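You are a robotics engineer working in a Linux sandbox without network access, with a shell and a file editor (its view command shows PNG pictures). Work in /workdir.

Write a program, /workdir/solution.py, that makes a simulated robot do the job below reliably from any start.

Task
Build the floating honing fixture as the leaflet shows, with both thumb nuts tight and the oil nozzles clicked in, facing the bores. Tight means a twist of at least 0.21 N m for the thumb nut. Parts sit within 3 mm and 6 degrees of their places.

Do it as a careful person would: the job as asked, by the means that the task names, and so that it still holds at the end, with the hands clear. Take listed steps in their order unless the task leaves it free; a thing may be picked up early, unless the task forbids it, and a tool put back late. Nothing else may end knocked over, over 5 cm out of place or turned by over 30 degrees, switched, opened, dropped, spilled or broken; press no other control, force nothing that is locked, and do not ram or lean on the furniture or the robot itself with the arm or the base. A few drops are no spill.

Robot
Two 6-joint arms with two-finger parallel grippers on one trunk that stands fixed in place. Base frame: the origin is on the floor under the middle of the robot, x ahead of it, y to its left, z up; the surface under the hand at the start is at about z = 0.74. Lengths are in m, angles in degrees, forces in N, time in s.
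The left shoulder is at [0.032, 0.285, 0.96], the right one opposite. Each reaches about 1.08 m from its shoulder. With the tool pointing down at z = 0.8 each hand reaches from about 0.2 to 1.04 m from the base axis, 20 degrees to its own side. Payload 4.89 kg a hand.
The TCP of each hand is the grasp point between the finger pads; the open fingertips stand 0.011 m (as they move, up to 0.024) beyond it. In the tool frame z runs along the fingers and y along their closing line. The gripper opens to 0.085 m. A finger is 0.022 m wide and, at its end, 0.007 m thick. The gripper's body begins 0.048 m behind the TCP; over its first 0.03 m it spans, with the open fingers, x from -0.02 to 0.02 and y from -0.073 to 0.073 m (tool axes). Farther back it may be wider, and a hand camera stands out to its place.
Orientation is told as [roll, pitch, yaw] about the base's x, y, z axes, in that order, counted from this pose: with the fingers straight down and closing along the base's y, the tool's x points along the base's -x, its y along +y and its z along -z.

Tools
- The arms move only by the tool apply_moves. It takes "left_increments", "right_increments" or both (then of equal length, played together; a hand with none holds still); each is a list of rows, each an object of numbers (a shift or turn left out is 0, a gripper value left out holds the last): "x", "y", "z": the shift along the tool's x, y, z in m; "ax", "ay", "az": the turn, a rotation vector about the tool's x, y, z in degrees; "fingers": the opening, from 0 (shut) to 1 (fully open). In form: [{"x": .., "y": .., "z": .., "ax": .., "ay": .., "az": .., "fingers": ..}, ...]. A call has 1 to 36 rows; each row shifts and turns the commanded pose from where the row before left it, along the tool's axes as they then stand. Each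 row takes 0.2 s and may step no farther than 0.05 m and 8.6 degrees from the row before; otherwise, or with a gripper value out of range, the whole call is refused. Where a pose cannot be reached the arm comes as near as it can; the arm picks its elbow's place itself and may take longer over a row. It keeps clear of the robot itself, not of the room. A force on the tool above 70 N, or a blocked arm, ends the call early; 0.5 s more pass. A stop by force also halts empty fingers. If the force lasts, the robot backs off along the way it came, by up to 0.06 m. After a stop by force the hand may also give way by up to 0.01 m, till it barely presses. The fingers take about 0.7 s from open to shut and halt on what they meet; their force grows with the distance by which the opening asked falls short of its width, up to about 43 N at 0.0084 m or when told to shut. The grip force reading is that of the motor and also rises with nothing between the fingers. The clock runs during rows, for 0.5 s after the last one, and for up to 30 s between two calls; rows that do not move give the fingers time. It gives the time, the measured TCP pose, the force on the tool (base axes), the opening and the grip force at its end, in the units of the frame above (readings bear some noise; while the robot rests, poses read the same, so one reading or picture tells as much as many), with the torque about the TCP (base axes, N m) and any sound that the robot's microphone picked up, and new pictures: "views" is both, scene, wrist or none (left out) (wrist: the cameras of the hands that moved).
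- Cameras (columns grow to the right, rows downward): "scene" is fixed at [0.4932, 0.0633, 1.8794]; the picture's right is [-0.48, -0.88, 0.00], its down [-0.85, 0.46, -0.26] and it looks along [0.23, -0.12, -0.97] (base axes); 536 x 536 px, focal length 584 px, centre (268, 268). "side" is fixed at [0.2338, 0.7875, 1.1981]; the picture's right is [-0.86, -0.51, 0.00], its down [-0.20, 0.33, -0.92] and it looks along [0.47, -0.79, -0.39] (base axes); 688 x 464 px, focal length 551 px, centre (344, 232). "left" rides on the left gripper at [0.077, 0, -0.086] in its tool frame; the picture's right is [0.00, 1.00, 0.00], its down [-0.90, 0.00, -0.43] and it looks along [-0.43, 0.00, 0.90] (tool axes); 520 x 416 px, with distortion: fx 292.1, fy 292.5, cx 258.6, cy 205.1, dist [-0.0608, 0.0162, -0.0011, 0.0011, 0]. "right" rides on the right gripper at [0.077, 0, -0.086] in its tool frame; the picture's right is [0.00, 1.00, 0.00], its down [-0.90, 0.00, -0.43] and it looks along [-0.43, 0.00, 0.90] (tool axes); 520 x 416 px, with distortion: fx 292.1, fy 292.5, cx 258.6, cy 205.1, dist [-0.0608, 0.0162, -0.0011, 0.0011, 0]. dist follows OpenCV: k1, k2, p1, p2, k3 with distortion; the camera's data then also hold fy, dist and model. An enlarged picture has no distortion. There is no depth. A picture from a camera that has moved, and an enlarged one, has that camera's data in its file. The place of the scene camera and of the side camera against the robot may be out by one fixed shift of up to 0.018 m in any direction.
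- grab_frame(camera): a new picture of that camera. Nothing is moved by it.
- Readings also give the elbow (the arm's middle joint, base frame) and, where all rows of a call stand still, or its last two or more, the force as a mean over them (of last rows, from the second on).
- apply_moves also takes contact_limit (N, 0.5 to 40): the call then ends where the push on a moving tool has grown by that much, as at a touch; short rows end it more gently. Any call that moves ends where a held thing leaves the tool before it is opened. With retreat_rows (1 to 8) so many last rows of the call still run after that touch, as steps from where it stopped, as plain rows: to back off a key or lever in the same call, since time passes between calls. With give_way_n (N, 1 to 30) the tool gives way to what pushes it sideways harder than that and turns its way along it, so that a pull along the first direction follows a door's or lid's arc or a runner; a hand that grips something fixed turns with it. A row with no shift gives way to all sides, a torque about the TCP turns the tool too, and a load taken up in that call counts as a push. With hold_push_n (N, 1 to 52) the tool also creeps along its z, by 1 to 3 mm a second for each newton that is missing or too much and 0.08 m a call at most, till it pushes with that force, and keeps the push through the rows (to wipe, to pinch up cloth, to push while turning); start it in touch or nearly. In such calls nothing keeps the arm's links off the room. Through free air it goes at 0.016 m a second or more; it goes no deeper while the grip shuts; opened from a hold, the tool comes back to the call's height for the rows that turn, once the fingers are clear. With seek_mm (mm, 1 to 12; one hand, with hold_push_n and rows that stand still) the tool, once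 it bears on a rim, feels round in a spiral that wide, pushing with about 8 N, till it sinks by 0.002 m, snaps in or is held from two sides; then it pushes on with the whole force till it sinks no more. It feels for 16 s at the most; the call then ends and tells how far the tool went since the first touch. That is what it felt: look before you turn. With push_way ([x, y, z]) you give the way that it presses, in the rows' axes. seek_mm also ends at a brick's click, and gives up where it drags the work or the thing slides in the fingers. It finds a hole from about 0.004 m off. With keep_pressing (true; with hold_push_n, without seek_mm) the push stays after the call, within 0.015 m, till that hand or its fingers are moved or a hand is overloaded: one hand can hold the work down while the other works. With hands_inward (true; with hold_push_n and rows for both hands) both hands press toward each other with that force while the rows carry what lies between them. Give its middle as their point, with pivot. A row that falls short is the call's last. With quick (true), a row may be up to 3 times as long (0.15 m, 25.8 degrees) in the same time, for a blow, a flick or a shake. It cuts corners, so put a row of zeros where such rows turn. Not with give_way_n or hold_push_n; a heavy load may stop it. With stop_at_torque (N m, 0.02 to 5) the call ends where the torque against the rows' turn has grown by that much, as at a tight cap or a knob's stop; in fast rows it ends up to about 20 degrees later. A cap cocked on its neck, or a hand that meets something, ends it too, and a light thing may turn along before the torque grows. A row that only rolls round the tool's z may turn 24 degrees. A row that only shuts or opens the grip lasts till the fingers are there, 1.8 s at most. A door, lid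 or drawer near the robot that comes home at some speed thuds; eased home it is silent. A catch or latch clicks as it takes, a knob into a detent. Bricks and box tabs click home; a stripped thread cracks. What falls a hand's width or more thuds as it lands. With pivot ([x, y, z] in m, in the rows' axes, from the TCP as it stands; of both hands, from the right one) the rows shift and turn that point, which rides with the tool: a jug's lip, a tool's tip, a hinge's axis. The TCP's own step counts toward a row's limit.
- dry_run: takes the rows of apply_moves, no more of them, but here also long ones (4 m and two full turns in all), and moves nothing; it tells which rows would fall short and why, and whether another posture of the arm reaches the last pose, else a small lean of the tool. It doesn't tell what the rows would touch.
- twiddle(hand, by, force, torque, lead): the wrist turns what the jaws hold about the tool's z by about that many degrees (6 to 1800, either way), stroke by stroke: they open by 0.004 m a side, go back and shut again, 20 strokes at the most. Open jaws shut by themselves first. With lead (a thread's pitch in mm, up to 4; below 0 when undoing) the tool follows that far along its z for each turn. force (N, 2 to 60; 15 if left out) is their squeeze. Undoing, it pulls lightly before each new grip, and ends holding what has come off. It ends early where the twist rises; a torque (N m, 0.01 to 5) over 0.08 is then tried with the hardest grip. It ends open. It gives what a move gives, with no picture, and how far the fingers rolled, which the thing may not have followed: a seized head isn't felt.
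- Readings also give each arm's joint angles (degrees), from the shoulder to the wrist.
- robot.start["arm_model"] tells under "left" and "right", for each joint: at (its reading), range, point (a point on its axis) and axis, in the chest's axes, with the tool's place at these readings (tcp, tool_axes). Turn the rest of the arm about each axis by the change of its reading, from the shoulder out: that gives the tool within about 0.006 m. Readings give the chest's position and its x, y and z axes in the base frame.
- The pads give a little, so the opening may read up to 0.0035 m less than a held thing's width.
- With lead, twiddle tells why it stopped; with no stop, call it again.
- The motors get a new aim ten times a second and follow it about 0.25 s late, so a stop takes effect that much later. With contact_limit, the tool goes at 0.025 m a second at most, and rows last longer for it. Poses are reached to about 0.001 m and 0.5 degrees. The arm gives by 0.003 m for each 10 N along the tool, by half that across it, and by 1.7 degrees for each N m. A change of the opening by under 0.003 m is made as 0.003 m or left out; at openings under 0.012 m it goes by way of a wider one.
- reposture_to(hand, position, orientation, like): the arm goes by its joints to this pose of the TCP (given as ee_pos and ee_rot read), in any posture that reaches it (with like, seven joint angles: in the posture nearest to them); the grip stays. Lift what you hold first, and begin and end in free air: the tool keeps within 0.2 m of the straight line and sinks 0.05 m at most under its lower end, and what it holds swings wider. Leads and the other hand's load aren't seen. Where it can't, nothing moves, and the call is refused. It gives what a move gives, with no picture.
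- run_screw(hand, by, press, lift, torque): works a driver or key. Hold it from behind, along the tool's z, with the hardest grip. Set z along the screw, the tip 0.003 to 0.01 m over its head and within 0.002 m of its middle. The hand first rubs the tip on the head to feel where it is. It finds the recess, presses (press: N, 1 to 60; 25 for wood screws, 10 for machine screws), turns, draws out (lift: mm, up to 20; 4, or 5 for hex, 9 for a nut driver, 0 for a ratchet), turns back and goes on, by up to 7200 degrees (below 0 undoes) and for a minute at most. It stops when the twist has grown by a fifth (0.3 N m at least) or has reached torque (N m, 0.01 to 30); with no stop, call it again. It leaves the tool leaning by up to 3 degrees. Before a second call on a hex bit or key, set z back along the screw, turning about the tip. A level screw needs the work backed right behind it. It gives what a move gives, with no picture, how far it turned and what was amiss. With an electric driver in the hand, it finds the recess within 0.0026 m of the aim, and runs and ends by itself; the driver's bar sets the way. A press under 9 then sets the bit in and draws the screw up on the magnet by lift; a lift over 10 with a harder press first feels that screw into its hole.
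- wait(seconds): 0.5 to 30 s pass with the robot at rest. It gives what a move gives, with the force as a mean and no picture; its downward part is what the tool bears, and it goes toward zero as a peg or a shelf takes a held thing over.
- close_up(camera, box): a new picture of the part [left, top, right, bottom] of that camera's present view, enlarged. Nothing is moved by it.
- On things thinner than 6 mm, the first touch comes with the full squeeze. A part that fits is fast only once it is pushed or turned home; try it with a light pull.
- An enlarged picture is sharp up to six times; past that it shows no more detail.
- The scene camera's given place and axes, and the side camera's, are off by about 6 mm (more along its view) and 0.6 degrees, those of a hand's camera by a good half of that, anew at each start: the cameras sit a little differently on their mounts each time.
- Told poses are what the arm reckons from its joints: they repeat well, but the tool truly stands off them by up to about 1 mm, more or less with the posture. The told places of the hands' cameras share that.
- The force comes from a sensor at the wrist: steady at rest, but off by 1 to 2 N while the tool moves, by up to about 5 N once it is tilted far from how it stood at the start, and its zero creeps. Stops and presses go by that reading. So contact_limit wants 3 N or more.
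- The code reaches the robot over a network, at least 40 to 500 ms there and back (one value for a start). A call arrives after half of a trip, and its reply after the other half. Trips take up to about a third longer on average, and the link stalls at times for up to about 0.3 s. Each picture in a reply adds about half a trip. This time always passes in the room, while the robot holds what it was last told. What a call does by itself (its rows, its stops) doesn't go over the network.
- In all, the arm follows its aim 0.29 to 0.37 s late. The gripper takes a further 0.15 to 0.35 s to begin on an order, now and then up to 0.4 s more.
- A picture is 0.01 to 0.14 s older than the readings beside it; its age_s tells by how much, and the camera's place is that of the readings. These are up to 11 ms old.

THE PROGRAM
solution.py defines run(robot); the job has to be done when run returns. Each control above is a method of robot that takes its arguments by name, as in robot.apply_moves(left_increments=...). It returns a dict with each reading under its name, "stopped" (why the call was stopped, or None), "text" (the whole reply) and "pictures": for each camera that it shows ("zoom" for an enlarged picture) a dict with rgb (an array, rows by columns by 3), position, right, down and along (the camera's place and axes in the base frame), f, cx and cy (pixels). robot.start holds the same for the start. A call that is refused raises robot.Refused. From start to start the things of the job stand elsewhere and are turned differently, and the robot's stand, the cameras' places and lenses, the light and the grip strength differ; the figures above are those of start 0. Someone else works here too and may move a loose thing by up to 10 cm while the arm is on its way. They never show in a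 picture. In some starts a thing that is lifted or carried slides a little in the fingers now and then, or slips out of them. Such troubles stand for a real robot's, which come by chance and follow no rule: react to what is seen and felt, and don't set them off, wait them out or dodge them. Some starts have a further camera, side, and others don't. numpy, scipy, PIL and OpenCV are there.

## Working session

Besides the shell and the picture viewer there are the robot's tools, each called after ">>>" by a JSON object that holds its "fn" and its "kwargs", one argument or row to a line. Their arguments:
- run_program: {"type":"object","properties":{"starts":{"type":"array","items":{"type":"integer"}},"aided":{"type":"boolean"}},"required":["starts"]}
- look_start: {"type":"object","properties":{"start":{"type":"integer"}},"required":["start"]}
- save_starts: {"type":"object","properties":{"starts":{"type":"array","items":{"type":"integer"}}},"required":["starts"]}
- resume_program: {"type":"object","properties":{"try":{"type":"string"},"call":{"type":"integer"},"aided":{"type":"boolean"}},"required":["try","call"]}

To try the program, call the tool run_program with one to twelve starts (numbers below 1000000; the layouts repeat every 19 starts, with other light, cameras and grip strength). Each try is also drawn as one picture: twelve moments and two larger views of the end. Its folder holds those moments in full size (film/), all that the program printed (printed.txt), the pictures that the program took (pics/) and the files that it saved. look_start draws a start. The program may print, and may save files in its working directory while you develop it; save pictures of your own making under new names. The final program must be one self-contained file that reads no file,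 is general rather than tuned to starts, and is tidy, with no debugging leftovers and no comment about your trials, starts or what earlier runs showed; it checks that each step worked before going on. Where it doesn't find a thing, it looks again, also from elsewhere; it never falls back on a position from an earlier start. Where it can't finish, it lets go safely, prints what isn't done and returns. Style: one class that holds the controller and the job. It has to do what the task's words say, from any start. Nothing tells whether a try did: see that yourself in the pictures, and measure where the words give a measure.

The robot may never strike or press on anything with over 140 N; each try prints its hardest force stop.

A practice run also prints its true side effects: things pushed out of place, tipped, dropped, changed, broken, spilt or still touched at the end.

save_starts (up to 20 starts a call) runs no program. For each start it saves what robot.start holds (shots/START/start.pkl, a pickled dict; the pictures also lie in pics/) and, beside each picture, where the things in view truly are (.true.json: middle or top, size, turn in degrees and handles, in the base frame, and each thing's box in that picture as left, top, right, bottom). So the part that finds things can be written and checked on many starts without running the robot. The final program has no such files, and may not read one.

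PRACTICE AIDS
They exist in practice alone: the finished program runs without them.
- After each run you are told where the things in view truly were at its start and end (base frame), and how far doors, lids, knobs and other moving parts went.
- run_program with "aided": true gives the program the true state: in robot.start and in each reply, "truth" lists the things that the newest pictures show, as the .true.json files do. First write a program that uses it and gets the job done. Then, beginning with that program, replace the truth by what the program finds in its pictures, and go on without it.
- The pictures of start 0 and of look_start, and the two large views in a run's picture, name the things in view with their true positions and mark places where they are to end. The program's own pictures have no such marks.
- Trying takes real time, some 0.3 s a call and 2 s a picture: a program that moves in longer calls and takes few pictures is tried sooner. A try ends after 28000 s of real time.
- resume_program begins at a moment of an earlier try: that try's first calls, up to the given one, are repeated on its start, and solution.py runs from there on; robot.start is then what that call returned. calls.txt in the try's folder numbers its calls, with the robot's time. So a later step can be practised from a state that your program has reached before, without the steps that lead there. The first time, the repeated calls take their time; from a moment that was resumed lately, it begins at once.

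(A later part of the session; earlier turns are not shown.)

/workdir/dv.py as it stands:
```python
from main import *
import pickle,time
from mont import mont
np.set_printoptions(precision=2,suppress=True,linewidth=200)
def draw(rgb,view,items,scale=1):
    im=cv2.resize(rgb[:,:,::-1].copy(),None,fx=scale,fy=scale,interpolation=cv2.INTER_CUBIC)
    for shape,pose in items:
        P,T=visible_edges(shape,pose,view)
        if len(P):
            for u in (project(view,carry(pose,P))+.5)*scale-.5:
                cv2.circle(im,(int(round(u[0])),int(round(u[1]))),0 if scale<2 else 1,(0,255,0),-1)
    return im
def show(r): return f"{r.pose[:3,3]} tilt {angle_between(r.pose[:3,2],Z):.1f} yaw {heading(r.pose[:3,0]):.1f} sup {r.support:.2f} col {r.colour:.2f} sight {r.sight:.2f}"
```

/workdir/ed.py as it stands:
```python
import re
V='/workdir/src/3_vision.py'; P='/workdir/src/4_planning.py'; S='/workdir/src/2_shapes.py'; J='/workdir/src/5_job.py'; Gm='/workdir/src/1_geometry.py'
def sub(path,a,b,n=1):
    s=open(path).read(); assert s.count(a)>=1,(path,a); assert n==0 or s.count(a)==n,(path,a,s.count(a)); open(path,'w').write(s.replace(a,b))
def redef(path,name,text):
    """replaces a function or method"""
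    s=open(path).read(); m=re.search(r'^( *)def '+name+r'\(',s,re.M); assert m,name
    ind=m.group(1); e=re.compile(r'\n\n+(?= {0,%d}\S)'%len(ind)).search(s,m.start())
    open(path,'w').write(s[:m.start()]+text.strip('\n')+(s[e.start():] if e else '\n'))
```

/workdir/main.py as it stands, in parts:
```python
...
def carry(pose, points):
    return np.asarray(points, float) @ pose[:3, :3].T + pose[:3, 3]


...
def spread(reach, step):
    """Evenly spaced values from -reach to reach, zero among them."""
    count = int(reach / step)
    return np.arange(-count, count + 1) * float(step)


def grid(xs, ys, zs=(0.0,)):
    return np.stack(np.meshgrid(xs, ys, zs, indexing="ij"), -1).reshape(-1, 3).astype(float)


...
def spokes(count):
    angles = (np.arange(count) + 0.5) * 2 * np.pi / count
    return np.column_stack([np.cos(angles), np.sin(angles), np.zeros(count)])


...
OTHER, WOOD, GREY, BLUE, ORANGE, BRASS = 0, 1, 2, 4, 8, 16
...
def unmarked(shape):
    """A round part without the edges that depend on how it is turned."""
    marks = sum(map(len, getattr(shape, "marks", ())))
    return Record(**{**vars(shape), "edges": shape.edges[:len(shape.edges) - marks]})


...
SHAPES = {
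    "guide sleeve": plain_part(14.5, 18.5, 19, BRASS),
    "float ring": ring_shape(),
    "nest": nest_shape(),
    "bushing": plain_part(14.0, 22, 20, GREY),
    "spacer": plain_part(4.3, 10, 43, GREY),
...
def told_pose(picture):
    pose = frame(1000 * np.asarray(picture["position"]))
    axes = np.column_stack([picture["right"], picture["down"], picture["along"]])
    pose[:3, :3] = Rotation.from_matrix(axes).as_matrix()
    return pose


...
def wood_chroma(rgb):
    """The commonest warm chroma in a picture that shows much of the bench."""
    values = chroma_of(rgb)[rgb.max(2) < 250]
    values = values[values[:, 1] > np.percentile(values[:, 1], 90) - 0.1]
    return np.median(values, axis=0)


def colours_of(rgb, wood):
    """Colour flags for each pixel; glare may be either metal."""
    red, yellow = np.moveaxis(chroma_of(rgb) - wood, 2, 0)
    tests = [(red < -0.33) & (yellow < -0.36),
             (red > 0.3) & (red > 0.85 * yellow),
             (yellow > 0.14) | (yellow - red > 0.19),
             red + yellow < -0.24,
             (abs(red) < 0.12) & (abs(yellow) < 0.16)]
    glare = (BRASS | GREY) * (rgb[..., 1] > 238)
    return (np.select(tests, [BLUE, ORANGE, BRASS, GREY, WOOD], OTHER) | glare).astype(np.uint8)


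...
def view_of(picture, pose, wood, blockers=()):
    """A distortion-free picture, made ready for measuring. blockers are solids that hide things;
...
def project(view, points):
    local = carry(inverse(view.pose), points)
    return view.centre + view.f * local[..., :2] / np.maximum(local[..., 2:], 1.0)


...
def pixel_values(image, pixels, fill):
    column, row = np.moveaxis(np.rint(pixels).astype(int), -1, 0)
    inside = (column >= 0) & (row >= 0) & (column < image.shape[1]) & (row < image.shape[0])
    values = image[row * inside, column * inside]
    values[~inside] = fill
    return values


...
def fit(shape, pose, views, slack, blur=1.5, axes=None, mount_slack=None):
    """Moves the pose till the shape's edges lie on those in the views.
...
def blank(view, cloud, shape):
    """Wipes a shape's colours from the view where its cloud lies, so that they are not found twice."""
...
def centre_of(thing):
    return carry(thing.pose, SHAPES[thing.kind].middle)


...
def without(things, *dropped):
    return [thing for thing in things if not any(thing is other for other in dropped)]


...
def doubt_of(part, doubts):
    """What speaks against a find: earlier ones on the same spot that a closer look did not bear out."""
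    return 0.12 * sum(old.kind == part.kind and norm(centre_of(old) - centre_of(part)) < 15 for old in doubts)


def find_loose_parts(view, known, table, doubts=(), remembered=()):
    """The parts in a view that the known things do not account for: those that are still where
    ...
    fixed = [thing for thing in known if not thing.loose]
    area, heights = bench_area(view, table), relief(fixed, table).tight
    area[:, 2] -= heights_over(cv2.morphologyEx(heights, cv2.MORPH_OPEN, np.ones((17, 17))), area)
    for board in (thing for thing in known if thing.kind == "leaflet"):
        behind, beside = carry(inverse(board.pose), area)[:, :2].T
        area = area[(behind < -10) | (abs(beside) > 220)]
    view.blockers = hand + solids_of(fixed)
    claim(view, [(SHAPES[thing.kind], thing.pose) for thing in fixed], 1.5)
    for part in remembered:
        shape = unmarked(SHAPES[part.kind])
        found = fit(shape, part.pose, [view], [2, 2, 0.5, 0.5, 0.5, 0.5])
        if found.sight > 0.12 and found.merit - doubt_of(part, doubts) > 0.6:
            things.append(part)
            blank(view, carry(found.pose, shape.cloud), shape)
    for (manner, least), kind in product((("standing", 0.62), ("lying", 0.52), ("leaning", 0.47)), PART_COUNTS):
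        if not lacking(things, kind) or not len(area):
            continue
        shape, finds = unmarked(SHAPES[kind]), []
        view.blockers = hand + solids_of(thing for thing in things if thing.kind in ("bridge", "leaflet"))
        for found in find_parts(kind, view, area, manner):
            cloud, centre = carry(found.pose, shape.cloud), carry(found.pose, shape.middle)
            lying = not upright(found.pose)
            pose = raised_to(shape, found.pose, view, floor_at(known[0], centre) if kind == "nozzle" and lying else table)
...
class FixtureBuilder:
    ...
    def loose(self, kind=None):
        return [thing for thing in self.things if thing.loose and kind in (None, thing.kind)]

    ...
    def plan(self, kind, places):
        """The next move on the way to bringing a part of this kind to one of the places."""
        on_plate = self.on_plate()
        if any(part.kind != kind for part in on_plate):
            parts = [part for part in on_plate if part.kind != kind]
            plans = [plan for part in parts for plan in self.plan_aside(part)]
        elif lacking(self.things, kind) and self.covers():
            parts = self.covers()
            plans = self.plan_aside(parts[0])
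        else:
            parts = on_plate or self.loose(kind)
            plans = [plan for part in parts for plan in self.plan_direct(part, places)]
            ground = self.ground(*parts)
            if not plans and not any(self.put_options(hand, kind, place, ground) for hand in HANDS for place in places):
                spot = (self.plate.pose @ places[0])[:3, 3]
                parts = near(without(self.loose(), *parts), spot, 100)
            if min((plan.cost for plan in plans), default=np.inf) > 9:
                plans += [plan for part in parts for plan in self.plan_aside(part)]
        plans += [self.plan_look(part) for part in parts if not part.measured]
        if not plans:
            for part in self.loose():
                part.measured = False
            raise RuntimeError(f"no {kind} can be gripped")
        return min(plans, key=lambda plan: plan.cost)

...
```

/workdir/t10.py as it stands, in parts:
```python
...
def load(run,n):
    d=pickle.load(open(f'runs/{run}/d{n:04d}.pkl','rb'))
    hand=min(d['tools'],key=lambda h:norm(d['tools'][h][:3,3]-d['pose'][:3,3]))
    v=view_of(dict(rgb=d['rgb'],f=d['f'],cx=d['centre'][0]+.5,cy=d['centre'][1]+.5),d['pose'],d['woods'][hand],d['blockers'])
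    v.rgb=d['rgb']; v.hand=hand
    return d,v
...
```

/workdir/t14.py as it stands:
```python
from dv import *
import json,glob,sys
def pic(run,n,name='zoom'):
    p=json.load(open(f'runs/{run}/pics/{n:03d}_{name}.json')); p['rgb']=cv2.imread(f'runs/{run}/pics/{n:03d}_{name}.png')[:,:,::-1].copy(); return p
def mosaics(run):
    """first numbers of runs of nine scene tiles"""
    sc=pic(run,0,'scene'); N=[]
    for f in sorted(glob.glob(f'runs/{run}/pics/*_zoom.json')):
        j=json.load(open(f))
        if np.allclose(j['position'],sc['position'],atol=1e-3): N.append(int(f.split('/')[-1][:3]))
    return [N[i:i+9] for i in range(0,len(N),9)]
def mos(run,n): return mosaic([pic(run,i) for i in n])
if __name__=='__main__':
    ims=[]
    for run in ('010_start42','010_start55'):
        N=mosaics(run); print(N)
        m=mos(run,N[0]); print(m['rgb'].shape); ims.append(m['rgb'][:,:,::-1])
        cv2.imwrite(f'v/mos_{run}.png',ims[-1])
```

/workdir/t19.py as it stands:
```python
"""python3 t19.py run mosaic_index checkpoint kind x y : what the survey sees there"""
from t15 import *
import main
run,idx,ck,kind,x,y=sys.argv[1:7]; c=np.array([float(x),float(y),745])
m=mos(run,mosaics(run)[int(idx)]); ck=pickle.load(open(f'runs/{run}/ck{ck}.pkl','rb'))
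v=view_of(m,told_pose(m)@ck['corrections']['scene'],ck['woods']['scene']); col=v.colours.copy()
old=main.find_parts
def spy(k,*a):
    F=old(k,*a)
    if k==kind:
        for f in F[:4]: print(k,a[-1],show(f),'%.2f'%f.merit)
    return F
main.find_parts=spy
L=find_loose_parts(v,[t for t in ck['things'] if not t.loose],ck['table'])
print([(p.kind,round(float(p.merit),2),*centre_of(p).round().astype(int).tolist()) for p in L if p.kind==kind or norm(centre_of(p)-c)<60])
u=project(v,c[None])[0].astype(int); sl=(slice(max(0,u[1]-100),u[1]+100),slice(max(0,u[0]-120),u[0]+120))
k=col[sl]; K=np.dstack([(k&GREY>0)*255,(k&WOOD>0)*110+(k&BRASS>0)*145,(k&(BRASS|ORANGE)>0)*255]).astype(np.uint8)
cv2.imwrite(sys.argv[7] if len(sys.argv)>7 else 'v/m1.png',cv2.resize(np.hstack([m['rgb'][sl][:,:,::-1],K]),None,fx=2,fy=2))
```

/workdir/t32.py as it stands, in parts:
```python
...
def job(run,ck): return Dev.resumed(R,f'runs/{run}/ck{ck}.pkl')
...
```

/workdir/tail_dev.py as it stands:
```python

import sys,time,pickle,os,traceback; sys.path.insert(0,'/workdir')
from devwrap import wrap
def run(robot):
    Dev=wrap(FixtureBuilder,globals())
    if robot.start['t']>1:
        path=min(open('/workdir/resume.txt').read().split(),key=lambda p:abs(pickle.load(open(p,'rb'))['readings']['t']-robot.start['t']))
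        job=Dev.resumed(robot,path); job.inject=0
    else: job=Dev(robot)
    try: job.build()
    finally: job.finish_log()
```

View /workdir/v/m1.png

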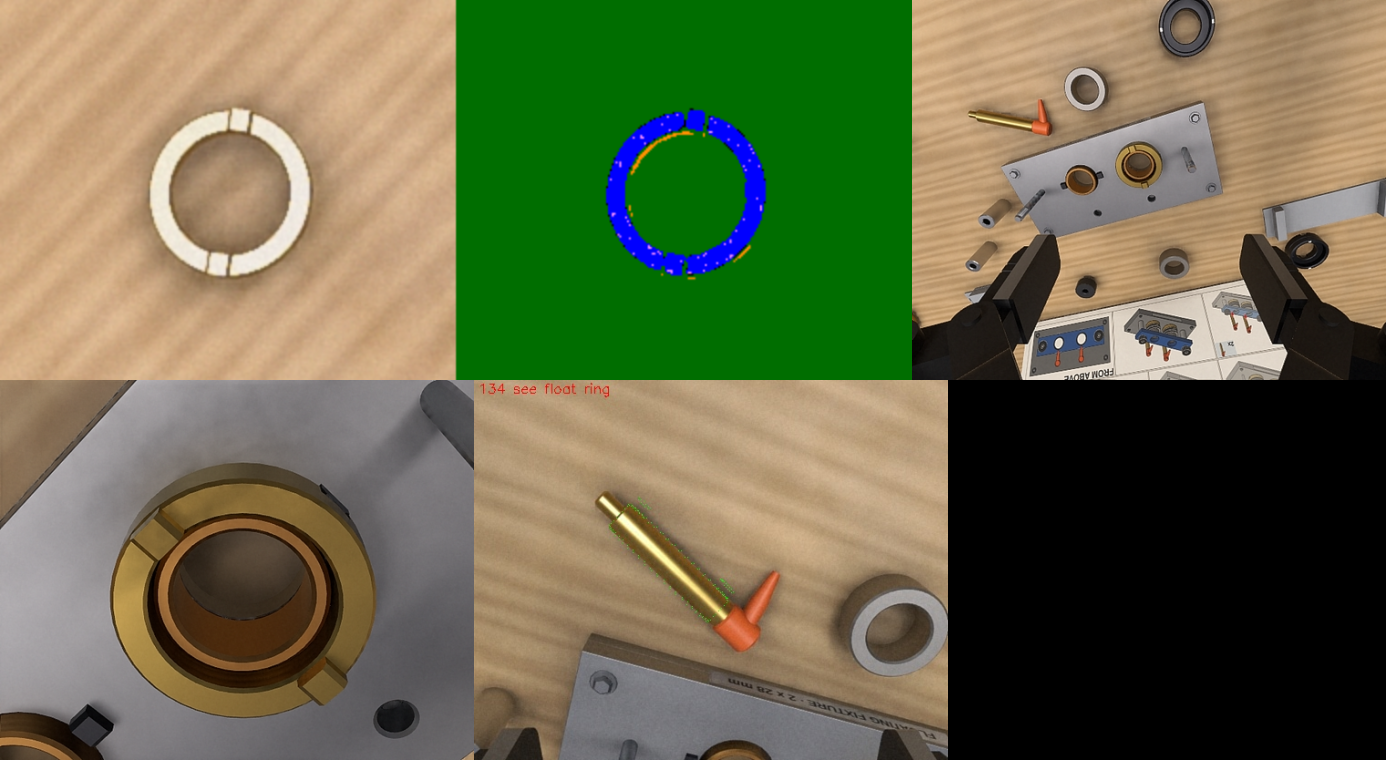

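```bash
cd /workdir && cat > t39.py <<'EOF'
from t14 import *
import os
for r in sorted(glob.glob('runs/02[0-3]_start*')):
    r=r[5:]; p=pic(r,0,'scene'); rgb=p['rgb']; w=wood_chroma(rgb)
    ck=sorted(glob.glob(f'runs/{r}/ck*.pkl'),key=lambda c:int(c.split('ck')[-1][:-4]))
    if not ck: continue
    ck=pickle.load(open(ck[0],'rb')); m=mos(r,mosaics(r)[0]); v=view_of(m,told_pose(m)@ck['corrections']['scene'],w); g=m['rgb'][...,1]
    pl=pixel_values(g,project(v,carry(ck['plate'].pose,grid((-36,30,62),spread(105,5)))),0)
    br=[int(np.median(pixel_values(g,project(v,carry(t.pose,(SHAPES[t.kind].radius-2.5)*spokes(30)+SHAPES[t.kind].height*Z)),0))) for t in ck['things'] if t.kind in('float ring','guide sleeve')]
    print(r[-3:],'wood',int(np.median(g[v.colours==WOOD])),int(np.percentile(g[v.colours==WOOD],99)),'plate',int(np.median(pl)),int(np.percentile(pl,95)),'top',int(np.percentile(g,99.95)),g.max(),'brass',br)
EOF
python3 t39.py
```

```text
124 wood 146 168 plate 147 170 top 233 255 brass [114, 188, 89]
126 wood 153 175 plate 154 173 top 230 255 brass [206, 121, 148, 145]
127 wood 167 196 plate 190 213 top 235 246 brass [144, 161, 118, 224]
129 wood 144 167 plate 140 162 top 217 249 brass [109, 121, 141, 104]
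130 wood 162 188 plate 149 168 top 238 252 brass [139, 98, 175, 190]
132 wood 156 177 plate 158 180 top 255 255 brass [106, 189, 220]
126 wood 153 175 plate 154 173 top 230 255 brass [206, 121, 148, 145]
133 wood 159 186 plate 167 194 top 244 255 brass [132, 241, 132, 81]
134 wood 149 171 plate 145 163 top 244 255 brass [206, 110, 174, 173]
135 wood 128 149 plate 132 150 top 220 255 brass [76, 89, 173]
136 wood 143 165 plate 154 175 top 223 255 brass [201, 117, 140, 201]
137 wood 167 194 plate 185 211 top 255 255 brass [254, 113, 149, 255]
138 wood 130 150 plate 136 156 top 202 255 brass [69, 120, 96, 106]
140 wood 134 157 plate 150 169 top 245 255 brass [244, 181, 126, 119]
141 wood 147 171 plate 168 191 top 240 255 brass [235, 161, 117, 209]
144 wood 137 160 plate 156 175 top 246 255 brass [150, 247, 117, 127]
147 wood 160 183 plate 165 187 top 233 243 brass [134, 124, 218]
150 wood 187 216 plate 210 237 top 255 255 brass [216, 255, 135, 105]
133 wood 159 186 plate 167 194 top 244 255 brass [131, 241, 132, 81]
136 wood 143 165 plate 153 176 top 222 255 brass [197, 118, 139, 201]
141 wood 147 171 plate 168 191 top 240 255 brass [235, 159, 118, 210]
147 wood 160 183 plate 165 187 top 233 243 brass [133, 124, 218]
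158 wood 128 148 plate 140 158 top 234 242 brass [235, 169, 94]
161 wood 132 153 plate 130 151 top 228 255 brass [194, 95, 87, 220]
162 wood 137 160 plate 193 201 top 255 255 brass [213, 206, 159]
164 wood 125 145 plate 148 168 top 236 248 brass [112, 219, 127, 129]
165 wood 131 153 plate 146 166 top 196 247 brass [105, 115, 183, 92]
167 wood 140 161 plate 135 158 top 207 255 brass [146, 106, 159, 147]
168 wood 145 166 plate 156 178 top 223 255 brass [165, 106, 208, 196]
170 wood 142 165 plate 162 182 top 234 255 brass [108, 196, 202]
```

```bash
cd /workdir && cat > e5.py <<'EOF'
from ed import *
sub(V,'''    glare = (BRASS | GREY) * (rgb[..., 1] > 238)
    return (np.select(tests, [BLUE, ORANGE, BRASS, GREY, WOOD], OTHER) | glare).astype(np.uint8)
''','''    flags, green = np.select(tests, [BLUE, ORANGE, BRASS, GREY, WOOD], OTHER), rgb[..., 1]
    glare = green > np.clip(1.35 * np.median(np.append(green[flags == WOOD], 255)), 205, 238)
    return (flags | (BRASS | GREY) * glare).astype(np.uint8)
''')
sub(P,'''    for part in remembered:
        shape = unmarked(SHAPES[part.kind])
        found = fit(shape, part.pose, [view], [2, 2, 0.5, 0.5, 0.5, 0.5])
        if found.sight > 0.12 and found.merit - doubt_of(part, doubts) > 0.6:
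            things.append(part)
            blank(view, carry(found.pose, shape.cloud), shape)
''','''    for part in without(known, *fixed):
        shape = unmarked(SHAPES[part.kind])
        blank(view, carry(fit(shape, part.pose, [view], [4, 4, 4, 2, 2, 2], 3.0).pose, shape.cloud), shape)
    for part in remembered:
        shape = unmarked(SHAPES[part.kind])
        found = fit(shape, part.pose, [view], [2, 2, 0.5, 0.5, 0.5, 0.5])
        if found.sight > 0.12 and found.merit - doubt_of(part, doubts) > 0.6:
            things.append(part)
            blank(view, carry(found.pose, shape.cloud), shape)
''')
sub(J,'''            for part in self.loose():
                part.measured = False
''','''            self.doubts += [Record(kind=part.kind, pose=part.pose) for part in parts]
            for part in self.loose():
                part.measured = False
''')
EOF
python3 e5.py; ./build.sh tail_dev.py; python3 t19.py 023_start147 2 145 "float ring" 662 331 v/a.png | cut -c1-150 | tail -3
cat > t40.py <<'EOF'
# look_around on a stored hand view
from t32 import *
from t14 import pic
j=job('023_start147',145)
for n in (156,):
    p=pic('023_start147',n); v=view_of(p,told_pose(p)@j.corrections['left'],j.woods['left'])
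    t=time.time(); L=find_loose_parts(v,j.things,j.table); print(n,[(x.kind,centre_of(x).round(),round(x.merit,2)) for x in L],'%.1fs'%(time.time()-t))
EOF
python3 t40.py; (timeout 500 python3 t17.py 0 -p > r0.out 2>&1 & timeout 500 python3 t17.py 1 -p > r1.out 2>&1; wait); cat r0.out r1.out | cut -c1-200 | grep -v "low \[\] PH \[\]"; cat r0.out r1.out | wc -l
```

```text
float ring standing [658.84 324.04 739.63] tilt 1.3 yaw 0.1 sup 0.33 col 0.51 sight 0.99 0.22
float ring standing [660.44 339.43 739.46] tilt 3.6 yaw 3.2 sup 0.32 col 0.49 sight 0.99 0.21
[('float ring', 0.89, 661, 331, 749)]
156 [] 5.1s
21 76s 4 lack {'float ring': 1} low [] PH [('bushing', 0.62, 942, 421, 768, 0)]
29 68s 4 lack {'float ring': 1} low [] PH [('bushing', 0.59, 940, 315, 769, 1)]
31 70s 4 lack {} low [] PH [('thumb nut', 0.51, 957, 376, 763, 0)]
20 69s 4 lack {} low [] PH [('float ring', 0.68, 1041, -217, 767, 0)]
28 66s 4 lack {} low [] PH [('spacer', 0.5, 1149, -209, 763, 1)]
30 67s 4 lack {} low [] PH [('nest', 0.61, 1183, 689, 770, 1), ('bushing', 0.72, 1121, 693, 763, 1)]
32 58s 3 lack {} low [] PH [('spacer', 0.56, 939, 218, 750, 0), ('nest', 0.72, 932, 110, 768, 0), ('bushing', 0.55, 934, 171, 767, 0)]
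14
```

```bash
cd /workdir && pkill -f t17.py; mkdir -p mcsrc && cp main.py dv.py sim.py mc.py t3.py t7.py mcsrc/ 2>/dev/null; head -5 dv.py; (nohup nice -n 19 python3 mc.py 24 200 1 > mc0.out 2>&1 &) ; sleep 2; echo started
```

```text
from main import *
import pickle,time
from mont import mont
np.set_printoptions(precision=2,suppress=True,linewidth=200)
def draw(rgb,view,items,scale=1):
started
```

>>> {"fn": "run_program", "kwargs": {
  "starts": [147,171,172,173,174,175,176,178,179,182,185,188]
}}

```text
start 147: the program ran to its end; ended at 1223 s after 468 calls; force stops 0; side effects: none; picture: runs/024_start147/film.png
truly, at the start (base frame, m): bronze guide sleeve middle [0.687, 0.477, 0.749], turned -61.0 degrees; brass float ring middle [0.662, 0.331, 0.748], turned 34.0 degrees; black nest middle [0.691, 0.124, 0.749], turned 81.0 degrees; raw bushing middle [0.981, 0.035, 0.75], turned -166.0 degrees; spacer sleeve middle [0.876, -0.222, 0.761], turned -153.0 degrees; bronze guide sleeve middle [0.907, 0.058, 0.749], turned -68.0 degrees; brass float ring middle [0.922, 0.13, 0.748], turned 169.0 degrees; black nest middle [1.015, 0.225, 0.749], turned 177.0 degrees; raw bushing middle [0.715, 0.008, 0.75], turned 66.0 degrees; spacer sleeve middle [0.82, -0.164, 0.761], turned -159.0 degrees; blue clamp bridge middle [0.914, 0.411, 0.746], turned -13.0 degrees; thumb nut middle [0.986, -0.11, 0.75], turned -121.0 degrees; oil nozzle middle [0.711, -0.087, 0.745], turned 156.0 degrees; thumb nut middle [0.697, -0.249, 0.75], turned 152.0 degrees; oil nozzle middle [0.947, -0.447, 0.745], turned -100.0 degrees
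truly, at the end (base frame, m): bronze guide sleeve middle [0.81, 0.037, 0.757], turned -15.0 degrees; brass float ring middle [0.81, 0.037, 0.768], turned -90.0 degrees; black nest middle [0.81, 0.037, 0.781], turned -180.0 degrees; raw bushing middle [0.81, -0.037, 0.792], turned 164.0 degrees; spacer sleeve middle [0.81, 0.092, 0.781], turned -154.0 degrees; bronze guide sleeve middle [0.81, -0.037, 0.757], turned -98.0 degrees; brass float ring middle [0.81, -0.037, 0.768], turned 90.0 degrees; black nest middle [0.81, -0.037, 0.781], turned -180.0 degrees; raw bushing middle [0.81, 0.037, 0.792], turned 67.0 degrees; spacer sleeve middle [0.81, -0.092, 0.781], turned -128.0 degrees; blue clamp bridge middle [0.81, 0.0, 0.809], turned -90.0 degrees; thumb nut middle [0.81, 0.092, 0.825], turned -173.0 degrees; oil nozzle middle [0.85, 0.037, 0.796], turned -90.0 degrees; thumb nut middle [0.81, -0.092, 0.825], turned 144.0 degrees; oil nozzle middle [0.849, -0.037, 0.796], turned -90.0 degrees
The fixture is built.

start 171: the program ran to its end; ended at 1237 s after 488 calls; force stops 0; side effects: none; picture: runs/024_start171/film.png
truly, at the start (base frame, m): bronze guide sleeve middle [0.854, 0.096, 0.749], turned -132.0 degrees; brass float ring middle [0.663, 0.122, 0.748], turned -61.0 degrees; black nest middle [0.627, 0.392, 0.749], turned -46.0 degrees; raw bushing middle [0.69, -0.112, 0.75], turned 105.0 degrees; spacer sleeve middle [0.624, -0.235, 0.761], turned 49.0 degrees; bronze guide sleeve middle [1.057, 0.229, 0.749], turned 77.0 degrees; brass float ring middle [0.868, 0.217, 0.748], turned -90.0 degrees; black nest middle [0.949, -0.03, 0.749], turned -132.0 degrees; raw bushing middle [0.913, -0.116, 0.75], turned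 -87.0 degrees; spacer sleeve middle [0.659, -0.417, 0.761], turned -121.0 degrees; blue clamp bridge middle [0.894, 0.302, 0.756], turned 176.0 degrees; thumb nut middle [0.844, -0.212, 0.75], turned -140.0 degrees; oil nozzle middle [0.704, -0.305, 0.745], turned 70.0 degrees; thumb nut middle [0.878, -0.361, 0.75], turned 1.0 degrees; oil nozzle middle [0.958, -0.202, 0.745], turned 71.0 degrees
truly, at the end (base frame, m): bronze guide sleeve middle [0.81, -0.013, 0.757], turned -131.0 degrees; brass float ring middle [0.81, -0.087, 0.768], turned -90.0 degrees; black nest middle [0.81, -0.014, 0.781], turned 0.0 degrees; raw bushing middle [0.809, -0.087, 0.792], turned 105.0 degrees; spacer sleeve middle [0.81, 0.041, 0.781], turned 34.0 degrees; bronze guide sleeve middle [0.81, -0.087, 0.757], turned 47.0 degrees; brass float ring middle [0.81, -0.014, 0.768], turned -90.0 degrees; black nest middle [0.81, -0.087, 0.781], turned 180.0 degrees; raw bushing middle [0.81, -0.013, 0.792], turned -87.0 degrees; spacer sleeve middle [0.81, -0.142, 0.781], turned -151.0 degrees; blue clamp bridge middle [0.811, -0.05, 0.809], turned -90.0 degrees; thumb nut middle [0.81, 0.042, 0.825], turned -141.0 degrees; oil nozzle middle [0.85, -0.013, 0.796], turned -91.0 degrees; thumb nut middle [0.81, -0.142, 0.825], turned 2.0 degrees; oil nozzle middle [0.849, -0.087, 0.796], turned -90.0 degrees
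Mishap: the fingers met something beside the bridge.
The fixture is built.

start 172: the program ran to its end; ended at 1282 s after 437 calls; force stops 0; side effects: none; picture: runs/024_start172/film.png
truly, at the start (base frame, m): bronze guide sleeve middle [0.701, 0.05, 0.749], turned 12.0 degrees; brass float ring middle [0.647, 0.158, 0.748], turned 60.0 degrees; black nest middle [0.693, 0.359, 0.749], turned -175.0 degrees; raw bushing middle [0.942, -0.102, 0.75], turned -26.0 degrees; spacer sleeve middle [1.006, -0.157, 0.761], turned 155.0 degrees; bronze guide sleeve middle [0.709, -0.033, 0.749], turned -77.0 degrees; brass float ring middle [0.901, 0.145, 0.748], turned -96.0 degrees; black nest middle [0.841, 0.374, 0.749], turned -101.0 degrees; raw bushing middle [0.788, -0.201, 0.75], turned -177.0 degrees; spacer sleeve middle [0.818, -0.491, 0.761], turned 164.0 degrees; blue clamp bridge middle [0.954, 0.345, 0.756], turned -73.0 degrees; thumb nut middle [0.637, -0.301, 0.75], turned 119.0 degrees; oil nozzle middle [0.84, -0.28, 0.745], turned 77.0 degrees; thumb nut middle [0.742, -0.446, 0.75], turned 70.0 degrees; oil nozzle middle [0.921, 0.003, 0.745], turned 116.0 degrees
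truly, at the end (base frame, m): bronze guide sleeve middle [0.81, -0.087, 0.757], turned 41.0 degrees; brass float ring middle [0.81, -0.087, 0.768], turned 90.0 degrees; black nest middle [0.81, -0.013, 0.781], turned 180.0 degrees; raw bushing middle [0.809, -0.013, 0.792], turned -26.0 degrees; spacer sleeve middle [0.81, 0.042, 0.781], turned -172.0 degrees; bronze guide sleeve middle [0.81, -0.013, 0.757], turned -32.0 degrees; brass float ring middle [0.81, -0.012, 0.768], turned -90.0 degrees; black nest middle [0.81, -0.087, 0.781], turned 0.0 degrees; raw bushing middle [0.81, -0.087, 0.792], turned -176.0 degrees; spacer sleeve middle [0.811, -0.142, 0.781], turned 134.0 degrees; blue clamp bridge middle [0.81, -0.051, 0.809], turned -90.0 degrees; thumb nut middle [0.81, -0.142, 0.825], turned 112.0 degrees; oil nozzle middle [0.848, -0.013, 0.796], turned -90.0 degrees; thumb nut middle [0.81, 0.042, 0.825], turned -35.0 degrees; oil nozzle middle [0.849, -0.087, 0.796], turned -90.0 degrees
The fixture is built.

start 173: the program ran to its end; ended at 1148 s after 452 calls; force stops 0; side effects: none; picture: runs/024_start173/film.png
truly, at the start (base frame, m): bronze guide sleeve middle [0.945, 0.173, 0.749], turned 140.0 degrees; brass float ring middle [0.808, 0.476, 0.748], turned 29.0 degrees; black nest middle [0.54, 0.327, 0.749], turned 102.0 degrees; raw bushing middle [0.706, 0.189, 0.75], turned 115.0 degrees; spacer sleeve middle [0.743, 0.034, 0.761], turned 145.0 degrees; bronze guide sleeve middle [0.7, 0.093, 0.749], turned 156.0 degrees; brass float ring middle [1.068, 0.369, 0.748], turned -21.0 degrees; black nest middle [0.859, 0.404, 0.749], turned 105.0 degrees; raw bushing middle [0.884, 0.292, 0.75], turned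 -168.0 degrees; spacer sleeve middle [0.918, -0.343, 0.761], turned -114.0 degrees; blue clamp bridge middle [0.77, 0.405, 0.755], turned -106.0 degrees; thumb nut middle [0.719, -0.261, 0.75], turned 19.0 degrees; oil nozzle middle [0.754, -0.132, 0.745], turned 146.0 degrees; thumb nut middle [0.848, -0.134, 0.75], turned -166.0 degrees; oil nozzle middle [0.639, -0.2, 0.745], turned -83.0 degrees
truly, at the end (base frame, m): bronze guide sleeve middle [0.81, 0.064, 0.757], turned 126.0 degrees; brass float ring middle [0.81, 0.137, 0.768], turned -90.0 degrees; black nest middle [0.81, 0.138, 0.781], turned -180.0 degrees; raw bushing middle [0.81, 0.138, 0.792], turned 115.0 degrees; spacer sleeve middle [0.81, 0.192, 0.781], turned 115.0 degrees; bronze guide sleeve middle [0.81, 0.137, 0.758], turned 111.0 degrees; brass float ring middle [0.81, 0.063, 0.768], turned -90.0 degrees; black nest middle [0.81, 0.063, 0.781], turned 180.0 degrees; raw bushing middle [0.809, 0.063, 0.792], turned -168.0 degrees; spacer sleeve middle [0.81, 0.009, 0.781], turned -69.0 degrees; blue clamp bridge middle [0.811, 0.1, 0.809], turned -90.0 degrees; thumb nut middle [0.81, 0.008, 0.825], turned 22.0 degrees; oil nozzle middle [0.849, 0.137, 0.796], turned -90.0 degrees; thumb nut middle [0.81, 0.192, 0.825], turned 66.0 degrees; oil nozzle middle [0.849, 0.063, 0.796], turned -90.0 degrees
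The fixture is built.

start 174: the program ran to its end; ended at 1423 s after 485 calls; force stops 0; side effects: none; picture: runs/024_start174/film.png
truly, at the start (base frame, m): bronze guide sleeve middle [0.663, 0.139, 0.749], turned -151.0 degrees; brass float ring middle [0.866, 0.466, 0.748], turned -125.0 degrees; black nest middle [0.567, 0.173, 0.749], turned -160.0 degrees; raw bushing middle [1.02, -0.225, 0.75], turned -78.0 degrees; spacer sleeve middle [0.762, -0.294, 0.761], turned -109.0 degrees; bronze guide sleeve middle [0.724, 0.457, 0.749], turned 134.0 degrees; brass float ring middle [0.741, 0.267, 0.748], turned 36.0 degrees; black nest middle [1.102, 0.371, 0.749], turned 149.0 degrees; raw bushing middle [0.824, -0.055, 0.75], turned 146.0 degrees; spacer sleeve middle [0.715, -0.039, 0.761], turned -159.0 degrees; blue clamp bridge middle [0.954, 0.041, 0.746], turned 88.0 degrees; thumb nut middle [0.74, 0.054, 0.75], turned -113.0 degrees; oil nozzle middle [0.829, -0.187, 0.745], turned 101.0 degrees; thumb nut middle [0.632, -0.014, 0.75], turned -104.0 degrees; oil nozzle middle [0.652, -0.2, 0.745], turned -111.0 degrees
truly, at the end (base frame, m): bronze guide sleeve middle [0.81, 0.137, 0.757], turned 164.0 degrees; brass float ring middle [0.81, 0.137, 0.768], turned -90.0 degrees; black nest middle [0.81, 0.137, 0.781], turned -180.0 degrees; raw bushing middle [0.81, 0.063, 0.792], turned -79.0 degrees; spacer sleeve middle [0.81, 0.007, 0.781], turned -63.0 degrees; bronze guide sleeve middle [0.81, 0.063, 0.757], turned 161.0 degrees; brass float ring middle [0.81, 0.063, 0.768], turned 90.0 degrees; black nest middle [0.81, 0.063, 0.781], turned 0.0 degrees; raw bushing middle [0.809, 0.136, 0.792], turned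 146.0 degrees; spacer sleeve middle [0.81, 0.192, 0.781], turned 141.0 degrees; blue clamp bridge middle [0.81, 0.1, 0.809], turned 90.0 degrees; thumb nut middle [0.81, 0.008, 0.825], turned -112.0 degrees; oil nozzle middle [0.849, 0.137, 0.796], turned -90.0 degrees; thumb nut middle [0.81, 0.192, 0.825], turned -105.0 degrees; oil nozzle middle [0.85, 0.063, 0.796], turned -90.0 degrees
Mishap: the left hand has missed the guide sleeve.
The fixture is built.

start 175: the program ran to its end; ended at 2597 s after 1250 calls; force stops 0; side effects: none; picture: runs/024_start175/film.png
truly, at the start (base frame, m): bronze guide sleeve middle [0.563, 0.272, 0.749], turned -30.0 degrees; brass float ring middle [0.734, 0.21, 0.748], turned 147.0 degrees; black nest middle [0.92, 0.215, 0.749], turned -79.0 degrees; raw bushing middle [0.64, 0.097, 0.75], turned 168.0 degrees; spacer sleeve middle [0.782, -0.209, 0.761], turned -29.0 degrees; bronze guide sleeve middle [0.905, 0.129, 0.749], turned 8.0 degrees; brass float ring middle [1.049, 0.34, 0.748], turned -100.0 degrees; black nest middle [0.76, 0.382, 0.749], turned 3.0 degrees; raw bushing middle [0.967, 0.06, 0.75], turned 159.0 degrees; spacer sleeve middle [0.668, -0.292, 0.761], turned 8.0 degrees; blue clamp bridge middle [0.867, 0.35, 0.746], turned 87.0 degrees; thumb nut middle [0.72, 0.045, 0.75], turned -167.0 degrees; oil nozzle middle [0.848, 0.146, 0.765], turned 118.0 degrees; thumb nut middle [0.77, -0.294, 0.75], turned 95.0 degrees; oil nozzle middle [0.975, -0.244, 0.749], turned -20.0 degrees
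truly, at the end (base frame, m): bronze guide sleeve middle [0.81, 0.137, 0.757], turned -90.0 degrees; brass float ring middle [0.81, 0.137, 0.768], turned 90.0 degrees; black nest middle [0.811, 0.063, 0.781], turned 0.0 degrees; raw bushing middle [0.809, 0.137, 0.792], turned 168.0 degrees; spacer sleeve middle [0.811, 0.192, 0.781], turned -66.0 degrees; bronze guide sleeve middle [0.81, 0.063, 0.757], turned -38.0 degrees; brass float ring middle [0.81, 0.063, 0.768], turned 90.0 degrees; black nest middle [0.81, 0.137, 0.781], turned 0.0 degrees; raw bushing middle [0.811, 0.063, 0.792], turned 158.0 degrees; spacer sleeve middle [0.81, 0.008, 0.781], turned 8.0 degrees; blue clamp bridge middle [0.811, 0.1, 0.809], turned 90.0 degrees; thumb nut middle [0.81, 0.192, 0.825], turned -170.0 degrees; oil nozzle middle [0.849, 0.137, 0.796], turned -90.0 degrees; thumb nut middle [0.81, 0.008, 0.825], turned 89.0 degrees; oil nozzle middle [0.696, 0.06, 0.745], turned -178.0 degrees
Mishap: the float ring is not where it was seen.
Mishap: the spacer has slipped out of the right hand.
Mishap: the bridge has slipped out of the left hand.
Mishap: the left hand did not get through: stopped in row 9 (left hand): the force on the tool changed by as much as was asked; the commanded pose now lies on the row's line, as far along as the tool got.
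Mishap: the nozzle does not go in.
Mishap: the nozzle does not go in.
Mishap: the nozzle does not go in.
Mishap: the nozzle does not go in.
Mishap: the nozzle does not go in.
Mishap: the nozzle does not go in.
Mishap: the nozzle does not go in.
Mishap: the nozzle does not go in.
Mishap: the nozzle does not go in.
Not fitted: 1 x nozzle

start 176: the program ran to its end; ended at 1280 s after 474 calls; force stops 0; side effects: none; picture: runs/024_start176/film.png
truly, at the start (base frame, m): bronze guide sleeve middle [0.858, 0.244, 0.749], turned -154.0 degrees; brass float ring middle [0.801, 0.539, 0.748], turned -33.0 degrees; black nest middle [0.945, 0.161, 0.749], turned 91.0 degrees; raw bushing middle [0.947, -0.314, 0.75], turned -25.0 degrees; spacer sleeve middle [0.611, -0.024, 0.761], turned -70.0 degrees; bronze guide sleeve middle [0.917, 0.028, 0.749], turned -16.0 degrees; brass float ring middle [1.116, 0.383, 0.748], turned -117.0 degrees; black nest middle [0.616, 0.324, 0.749], turned 44.0 degrees; raw bushing middle [0.716, 0.163, 0.75], turned 65.0 degrees; spacer sleeve middle [0.814, -0.237, 0.761], turned -127.0 degrees; blue clamp bridge middle [0.933, 0.391, 0.757], turned 30.0 degrees; thumb nut middle [0.878, -0.07, 0.75], turned -94.0 degrees; oil nozzle middle [0.641, 0.132, 0.745], turned 24.0 degrees; thumb nut middle [0.834, -0.319, 0.75], turned -68.0 degrees; oil nozzle middle [0.824, -0.381, 0.745], turned 112.0 degrees
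truly, at the end (base frame, m): bronze guide sleeve middle [0.81, 0.137, 0.757], turned -154.0 degrees; brass float ring middle [0.81, 0.137, 0.768], turned -90.0 degrees; black nest middle [0.81, 0.063, 0.781], turned 0.0 degrees; raw bushing middle [0.81, 0.064, 0.792], turned -25.0 degrees; spacer sleeve middle [0.81, 0.191, 0.781], turned -85.0 degrees; bronze guide sleeve middle [0.81, 0.063, 0.757], turned -46.0 degrees; brass float ring middle [0.81, 0.063, 0.768], turned 90.0 degrees; black nest middle [0.81, 0.137, 0.781], turned 0.0 degrees; raw bushing middle [0.81, 0.137, 0.792], turned 65.0 degrees; spacer sleeve middle [0.81, 0.008, 0.781], turned -126.0 degrees; blue clamp bridge middle [0.81, 0.101, 0.809], turned 90.0 degrees; thumb nut middle [0.81, 0.192, 0.825], turned -100.0 degrees; oil nozzle middle [0.849, 0.063, 0.796], turned -90.0 degrees; thumb nut middle [0.81, 0.008, 0.825], turned -78.0 degrees; oil nozzle middle [0.849, 0.137, 0.796], turned -90.0 degrees
Mishap: the fingers met something beside the float ring.
The fixture is built.

start 178: the program ran to its end; ended at 1226 s after 471 calls; force stops 0; side effects: none; picture: runs/024_start178/film.png
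truly, at the start (base frame, m): bronze guide sleeve middle [0.847, 0.282, 0.749], turned -95.0 degrees; brass float ring middle [0.624, 0.174, 0.748], turned 67.0 degrees; black nest middle [0.628, 0.312, 0.749], turned -109.0 degrees; raw bushing middle [0.909, 0.121, 0.75], turned -55.0 degrees; spacer sleeve middle [0.95, 0.012, 0.761], turned -176.0 degrees; bronze guide sleeve middle [0.783, 0.551, 0.749], turned -178.0 degrees; brass float ring middle [0.738, 0.377, 0.748], turned 59.0 degrees; black nest middle [0.901, 0.513, 0.749], turned 78.0 degrees; raw bushing middle [0.719, 0.029, 0.75], turned 100.0 degrees; spacer sleeve middle [1.023, 0.094, 0.761], turned -136.0 degrees; blue clamp bridge middle [0.923, 0.401, 0.757], turned 13.0 degrees; thumb nut middle [0.8, -0.137, 0.75], turned -136.0 degrees; oil nozzle middle [0.752, -0.327, 0.745], turned -141.0 degrees; thumb nut middle [0.892, -0.156, 0.75], turned 37.0 degrees; oil nozzle middle [1.013, -0.305, 0.745], turned -125.0 degrees
truly, at the end (base frame, m): bronze guide sleeve middle [0.81, 0.137, 0.757], turned -155.0 degrees; brass float ring middle [0.81, 0.137, 0.768], turned 90.0 degrees; black nest middle [0.81, 0.137, 0.781], turned 180.0 degrees; raw bushing middle [0.81, 0.063, 0.792], turned -55.0 degrees; spacer sleeve middle [0.81, 0.193, 0.781], turned 151.0 degrees; bronze guide sleeve middle [0.81, 0.063, 0.757], turned -133.0 degrees; brass float ring middle [0.81, 0.063, 0.768], turned 90.0 degrees; black nest middle [0.81, 0.063, 0.781], turned -180.0 degrees; raw bushing middle [0.809, 0.137, 0.792], turned 100.0 degrees; spacer sleeve middle [0.81, 0.008, 0.781], turned 161.0 degrees; blue clamp bridge middle [0.81, 0.1, 0.809], turned 90.0 degrees; thumb nut middle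 [0.81, 0.008, 0.825], turned -141.0 degrees; oil nozzle middle [0.849, 0.137, 0.796], turned -90.0 degrees; thumb nut middle [0.81, 0.192, 0.825], turned 16.0 degrees; oil nozzle middle [0.849, 0.063, 0.796], turned -91.0 degrees
Mishap: the spacer has slipped out of the left hand.
The fixture is built.

start 179: the program ran to its end; ended at 1143 s after 437 calls; force stops 0; side effects: none; picture: runs/024_start179/film.png
truly, at the start (base frame, m): bronze guide sleeve middle [0.738, -0.131, 0.749], turned 171.0 degrees; brass float ring middle [0.73, 0.158, 0.748], turned 97.0 degrees; black nest middle [0.686, 0.02, 0.749], turned -107.0 degrees; raw bushing middle [0.918, 0.05, 0.75], turned -170.0 degrees; spacer sleeve middle [0.858, -0.156, 0.761], turned 25.0 degrees; bronze guide sleeve middle [0.927, 0.126, 0.749], turned 126.0 degrees; brass float ring middle [0.784, 0.458, 0.748], turned -29.0 degrees; black nest middle [0.94, 0.421, 0.749], turned -120.0 degrees; raw bushing middle [1.035, -0.302, 0.75], turned 144.0 degrees; spacer sleeve middle [0.728, -0.457, 0.761], turned -141.0 degrees; blue clamp bridge middle [0.756, 0.275, 0.746], turned 28.0 degrees; thumb nut middle [0.759, -0.348, 0.75], turned -157.0 degrees; oil nozzle middle [0.625, -0.158, 0.745], turned 36.0 degrees; thumb nut middle [0.757, -0.266, 0.75], turned 91.0 degrees; oil nozzle middle [0.852, -0.321, 0.745], turned 106.0 degrees
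truly, at the end (base frame, m): bronze guide sleeve middle [0.81, 0.037, 0.757], turned 143.0 degrees; brass float ring middle [0.81, 0.037, 0.768], turned 90.0 degrees; black nest middle [0.81, 0.037, 0.781], turned -180.0 degrees; raw bushing middle [0.81, 0.037, 0.792], turned -171.0 degrees; spacer sleeve middle [0.81, 0.092, 0.781], turned 10.0 degrees; bronze guide sleeve middle [0.81, -0.037, 0.757], turned 111.0 degrees; brass float ring middle [0.81, -0.037, 0.768], turned -90.0 degrees; black nest middle [0.81, -0.037, 0.781], turned -180.0 degrees; raw bushing middle [0.81, -0.037, 0.792], turned 143.0 degrees; spacer sleeve middle [0.81, -0.093, 0.781], turned -171.0 degrees; blue clamp bridge middle [0.81, 0.0, 0.809], turned 90.0 degrees; thumb nut middle [0.81, 0.092, 0.825], turned -159.0 degrees; oil nozzle middle [0.849, -0.037, 0.796], turned -90.0 degrees; thumb nut middle [0.81, -0.092, 0.825], turned 90.0 degrees; oil nozzle middle [0.848, 0.037, 0.796], turned -90.0 degrees
Mishap: the right hand has missed the guide sleeve.
The fixture is built.

start 182: the program ran to its end; ended at 1228 s after 472 calls; force stops 1, the hardest at 70 N; side effects: none; picture: runs/024_start182/film.png
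truly, at the start (base frame, m): bronze guide sleeve middle [0.842, 0.305, 0.749], turned -71.0 degrees; brass float ring middle [0.815, 0.227, 0.748], turned 8.0 degrees; black nest middle [0.714, 0.38, 0.749], turned 94.0 degrees; raw bushing middle [0.69, -0.042, 0.75], turned -124.0 degrees; spacer sleeve middle [0.74, -0.36, 0.761], turned 50.0 degrees; bronze guide sleeve middle [0.908, 0.121, 0.749], turned -2.0 degrees; brass float ring middle [0.62, 0.115, 0.748], turned 180.0 degrees; black nest middle [0.87, 0.44, 0.749], turned 144.0 degrees; raw bushing middle [0.631, -0.367, 0.75], turned 65.0 degrees; spacer sleeve middle [1.007, -0.153, 0.761], turned -177.0 degrees; blue clamp bridge middle [0.654, 0.135, 0.756], turned -8.0 degrees; thumb nut middle [0.995, -0.089, 0.75], turned -148.0 degrees; oil nozzle middle [0.799, -0.241, 0.745], turned -43.0 degrees; thumb nut middle [0.887, -0.466, 0.75], turned 46.0 degrees; oil nozzle middle [0.911, -0.103, 0.745], turned -4.0 degrees
truly, at the end (base frame, m): bronze guide sleeve middle [0.81, 0.037, 0.757], turned -131.0 degrees; brass float ring middle [0.81, 0.037, 0.768], turned 90.0 degrees; black nest middle [0.81, 0.037, 0.781], turned -180.0 degrees; raw bushing middle [0.81, -0.037, 0.792], turned -124.0 degrees; spacer sleeve middle [0.81, -0.092, 0.781], turned 50.0 degrees; bronze guide sleeve middle [0.81, -0.037, 0.757], turned -47.0 degrees; brass float ring middle [0.81, -0.037, 0.768], turned 90.0 degrees; black nest middle [0.81, -0.037, 0.781], turned -180.0 degrees; raw bushing middle [0.81, 0.037, 0.792], turned 65.0 degrees; spacer sleeve middle [0.811, 0.092, 0.781], turned -146.0 degrees; blue clamp bridge middle [0.81, 0.0, 0.809], turned 90.0 degrees; thumb nut middle [0.81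, 0.092, 0.825], turned -158.0 degrees; oil nozzle middle [0.85, 0.036, 0.796], turned -91.0 degrees; thumb nut middle [0.81, -0.092, 0.825], turned 47.0 degrees; oil nozzle middle [0.849, -0.037, 0.796], turned -90.0 degrees
The fixture is built.

start 185: the program ran to its end; ended at 1319 s after 459 calls; force stops 0; side effects: none; picture: runs/024_start185/film.png
truly, at the start (base frame, m): bronze guide sleeve middle [0.687, 0.477, 0.749], turned -61.0 degrees; brass float ring middle [0.662, 0.331, 0.748], turned 34.0 degrees; black nest middle [0.691, 0.124, 0.749], turned 81.0 degrees; raw bushing middle [0.981, 0.035, 0.75], turned -166.0 degrees; spacer sleeve middle [0.876, -0.222, 0.761], turned -153.0 degrees; bronze guide sleeve middle [0.907, 0.058, 0.749], turned -68.0 degrees; brass float ring middle [0.922, 0.13, 0.748], turned 169.0 degrees; black nest middle [1.015, 0.225, 0.749], turned 177.0 degrees; raw bushing middle [0.715, 0.008, 0.75], turned 66.0 degrees; spacer sleeve middle [0.82, -0.164, 0.761], turned -159.0 degrees; blue clamp bridge middle [0.914, 0.411, 0.746], turned -13.0 degrees; thumb nut middle [0.986, -0.11, 0.75], turned -121.0 degrees; oil nozzle middle [0.711, -0.087, 0.745], turned 156.0 degrees; thumb nut middle [0.697, -0.249, 0.75], turned 152.0 degrees; oil nozzle middle [0.947, -0.447, 0.745], turned -100.0 degrees
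truly, at the end (base frame, m): bronze guide sleeve middle [0.81, 0.037, 0.757], turned -16.0 degrees; brass float ring middle [0.81, 0.037, 0.768], turned -90.0 degrees; black nest middle [0.81, -0.037, 0.781], turned 0.0 degrees; raw bushing middle [0.81, 0.036, 0.792], turned 163.0 degrees; spacer sleeve middle [0.811, 0.092, 0.781], turned -152.0 degrees; bronze guide sleeve middle [0.81, -0.037, 0.757], turned -113.0 degrees; brass float ring middle [0.81, -0.037, 0.768], turned 90.0 degrees; black nest middle [0.81, 0.036, 0.781], turned 180.0 degrees; raw bushing middle [0.811, -0.037, 0.792], turned 66.0 degrees; spacer sleeve middle [0.811, -0.092, 0.781], turned -128.0 degrees; blue clamp bridge middle [0.81, 0.0, 0.809], turned -90.0 degrees; thumb nut middle [0.81, 0.092, 0.825], turned -142.0 degrees; oil nozzle middle [0.848, 0.037, 0.796], turned -90.0 degrees; thumb nut middle [0.81, -0.092, 0.825], turned 147.0 degrees; oil nozzle middle [0.848, -0.037, 0.796], turned -90.0 degrees
The fixture is built.

start 188: the program ran to its end; ended at 1707 s after 622 calls; force stops 0; side effects: none; picture: runs/024_start188/film.png
truly, at the start (base frame, m): bronze guide sleeve middle [0.945, 0.295, 0.749], turned 86.0 degrees; brass float ring middle [0.864, 0.073, 0.748], turned 80.0 degrees; black nest middle [0.865, 0.369, 0.749], turned 58.0 degrees; raw bushing middle [0.753, -0.015, 0.75], turned -7.0 degrees; spacer sleeve middle [0.845, -0.36, 0.761], turned 84.0 degrees; bronze guide sleeve middle [1.058, 0.339, 0.749], turned 123.0 degrees; brass float ring middle [0.701, 0.079, 0.748], turned -145.0 degrees; black nest middle [0.92, 0.167, 0.749], turned 120.0 degrees; raw bushing middle [0.973, -0.104, 0.75], turned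 -88.0 degrees; spacer sleeve middle [0.931, -0.518, 0.761], turned 128.0 degrees; blue clamp bridge middle [1.102, 0.216, 0.746], turned -61.0 degrees; thumb nut middle [0.762, -0.267, 0.75], turned 143.0 degrees; oil nozzle middle [0.663, -0.305, 0.745], turned 10.0 degrees; thumb nut middle [0.861, -0.445, 0.75], turned 109.0 degrees; oil nozzle middle [0.695, -0.096, 0.745], turned 130.0 degrees
truly, at the end (base frame, m): bronze guide sleeve middle [0.86, -0.137, 0.757], turned 116.0 degrees; brass float ring middle [0.86, -0.063, 0.768], turned 90.0 degrees; black nest middle [0.86, -0.137, 0.781], turned 0.0 degrees; raw bushing middle [0.86, -0.137, 0.792], turned -7.0 degrees; spacer sleeve middle [0.86, -0.192, 0.781], turned 84.0 degrees; bronze guide sleeve middle [0.86, -0.063, 0.757], turned 95.0 degrees; brass float ring middle [0.86, -0.137, 0.768], turned -90.0 degrees; black nest middle [0.86, -0.063, 0.781], turned -180.0 degrees; raw bushing middle [0.859, -0.063, 0.792], turned -88.0 degrees; spacer sleeve middle [0.861, -0.008, 0.781], turned 143.0 degrees; blue clamp bridge middle [0.86, -0.1, 0.809], turned -90.0 degrees; thumb nut middle [0.86, -0.192, 0.825], turned 115.0 degrees; oil nozzle middle [0.899, -0.063, 0.796], turned -90.0 degrees; thumb nut middle [0.86, -0.008, 0.825], turned 93.0 degrees; oil nozzle middle [0.898, -0.137, 0.796], turned -90.0 degrees
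Mishap: the guide sleeve has slipped out of the left hand.
Mishap: the nest has slipped out of the right hand.
Mishap: the nest has slipped out of the left hand.
Mishap: the fingers met something beside the nest.
Mishap: the nozzle has slipped out of the left hand.
The fixture is built.
```

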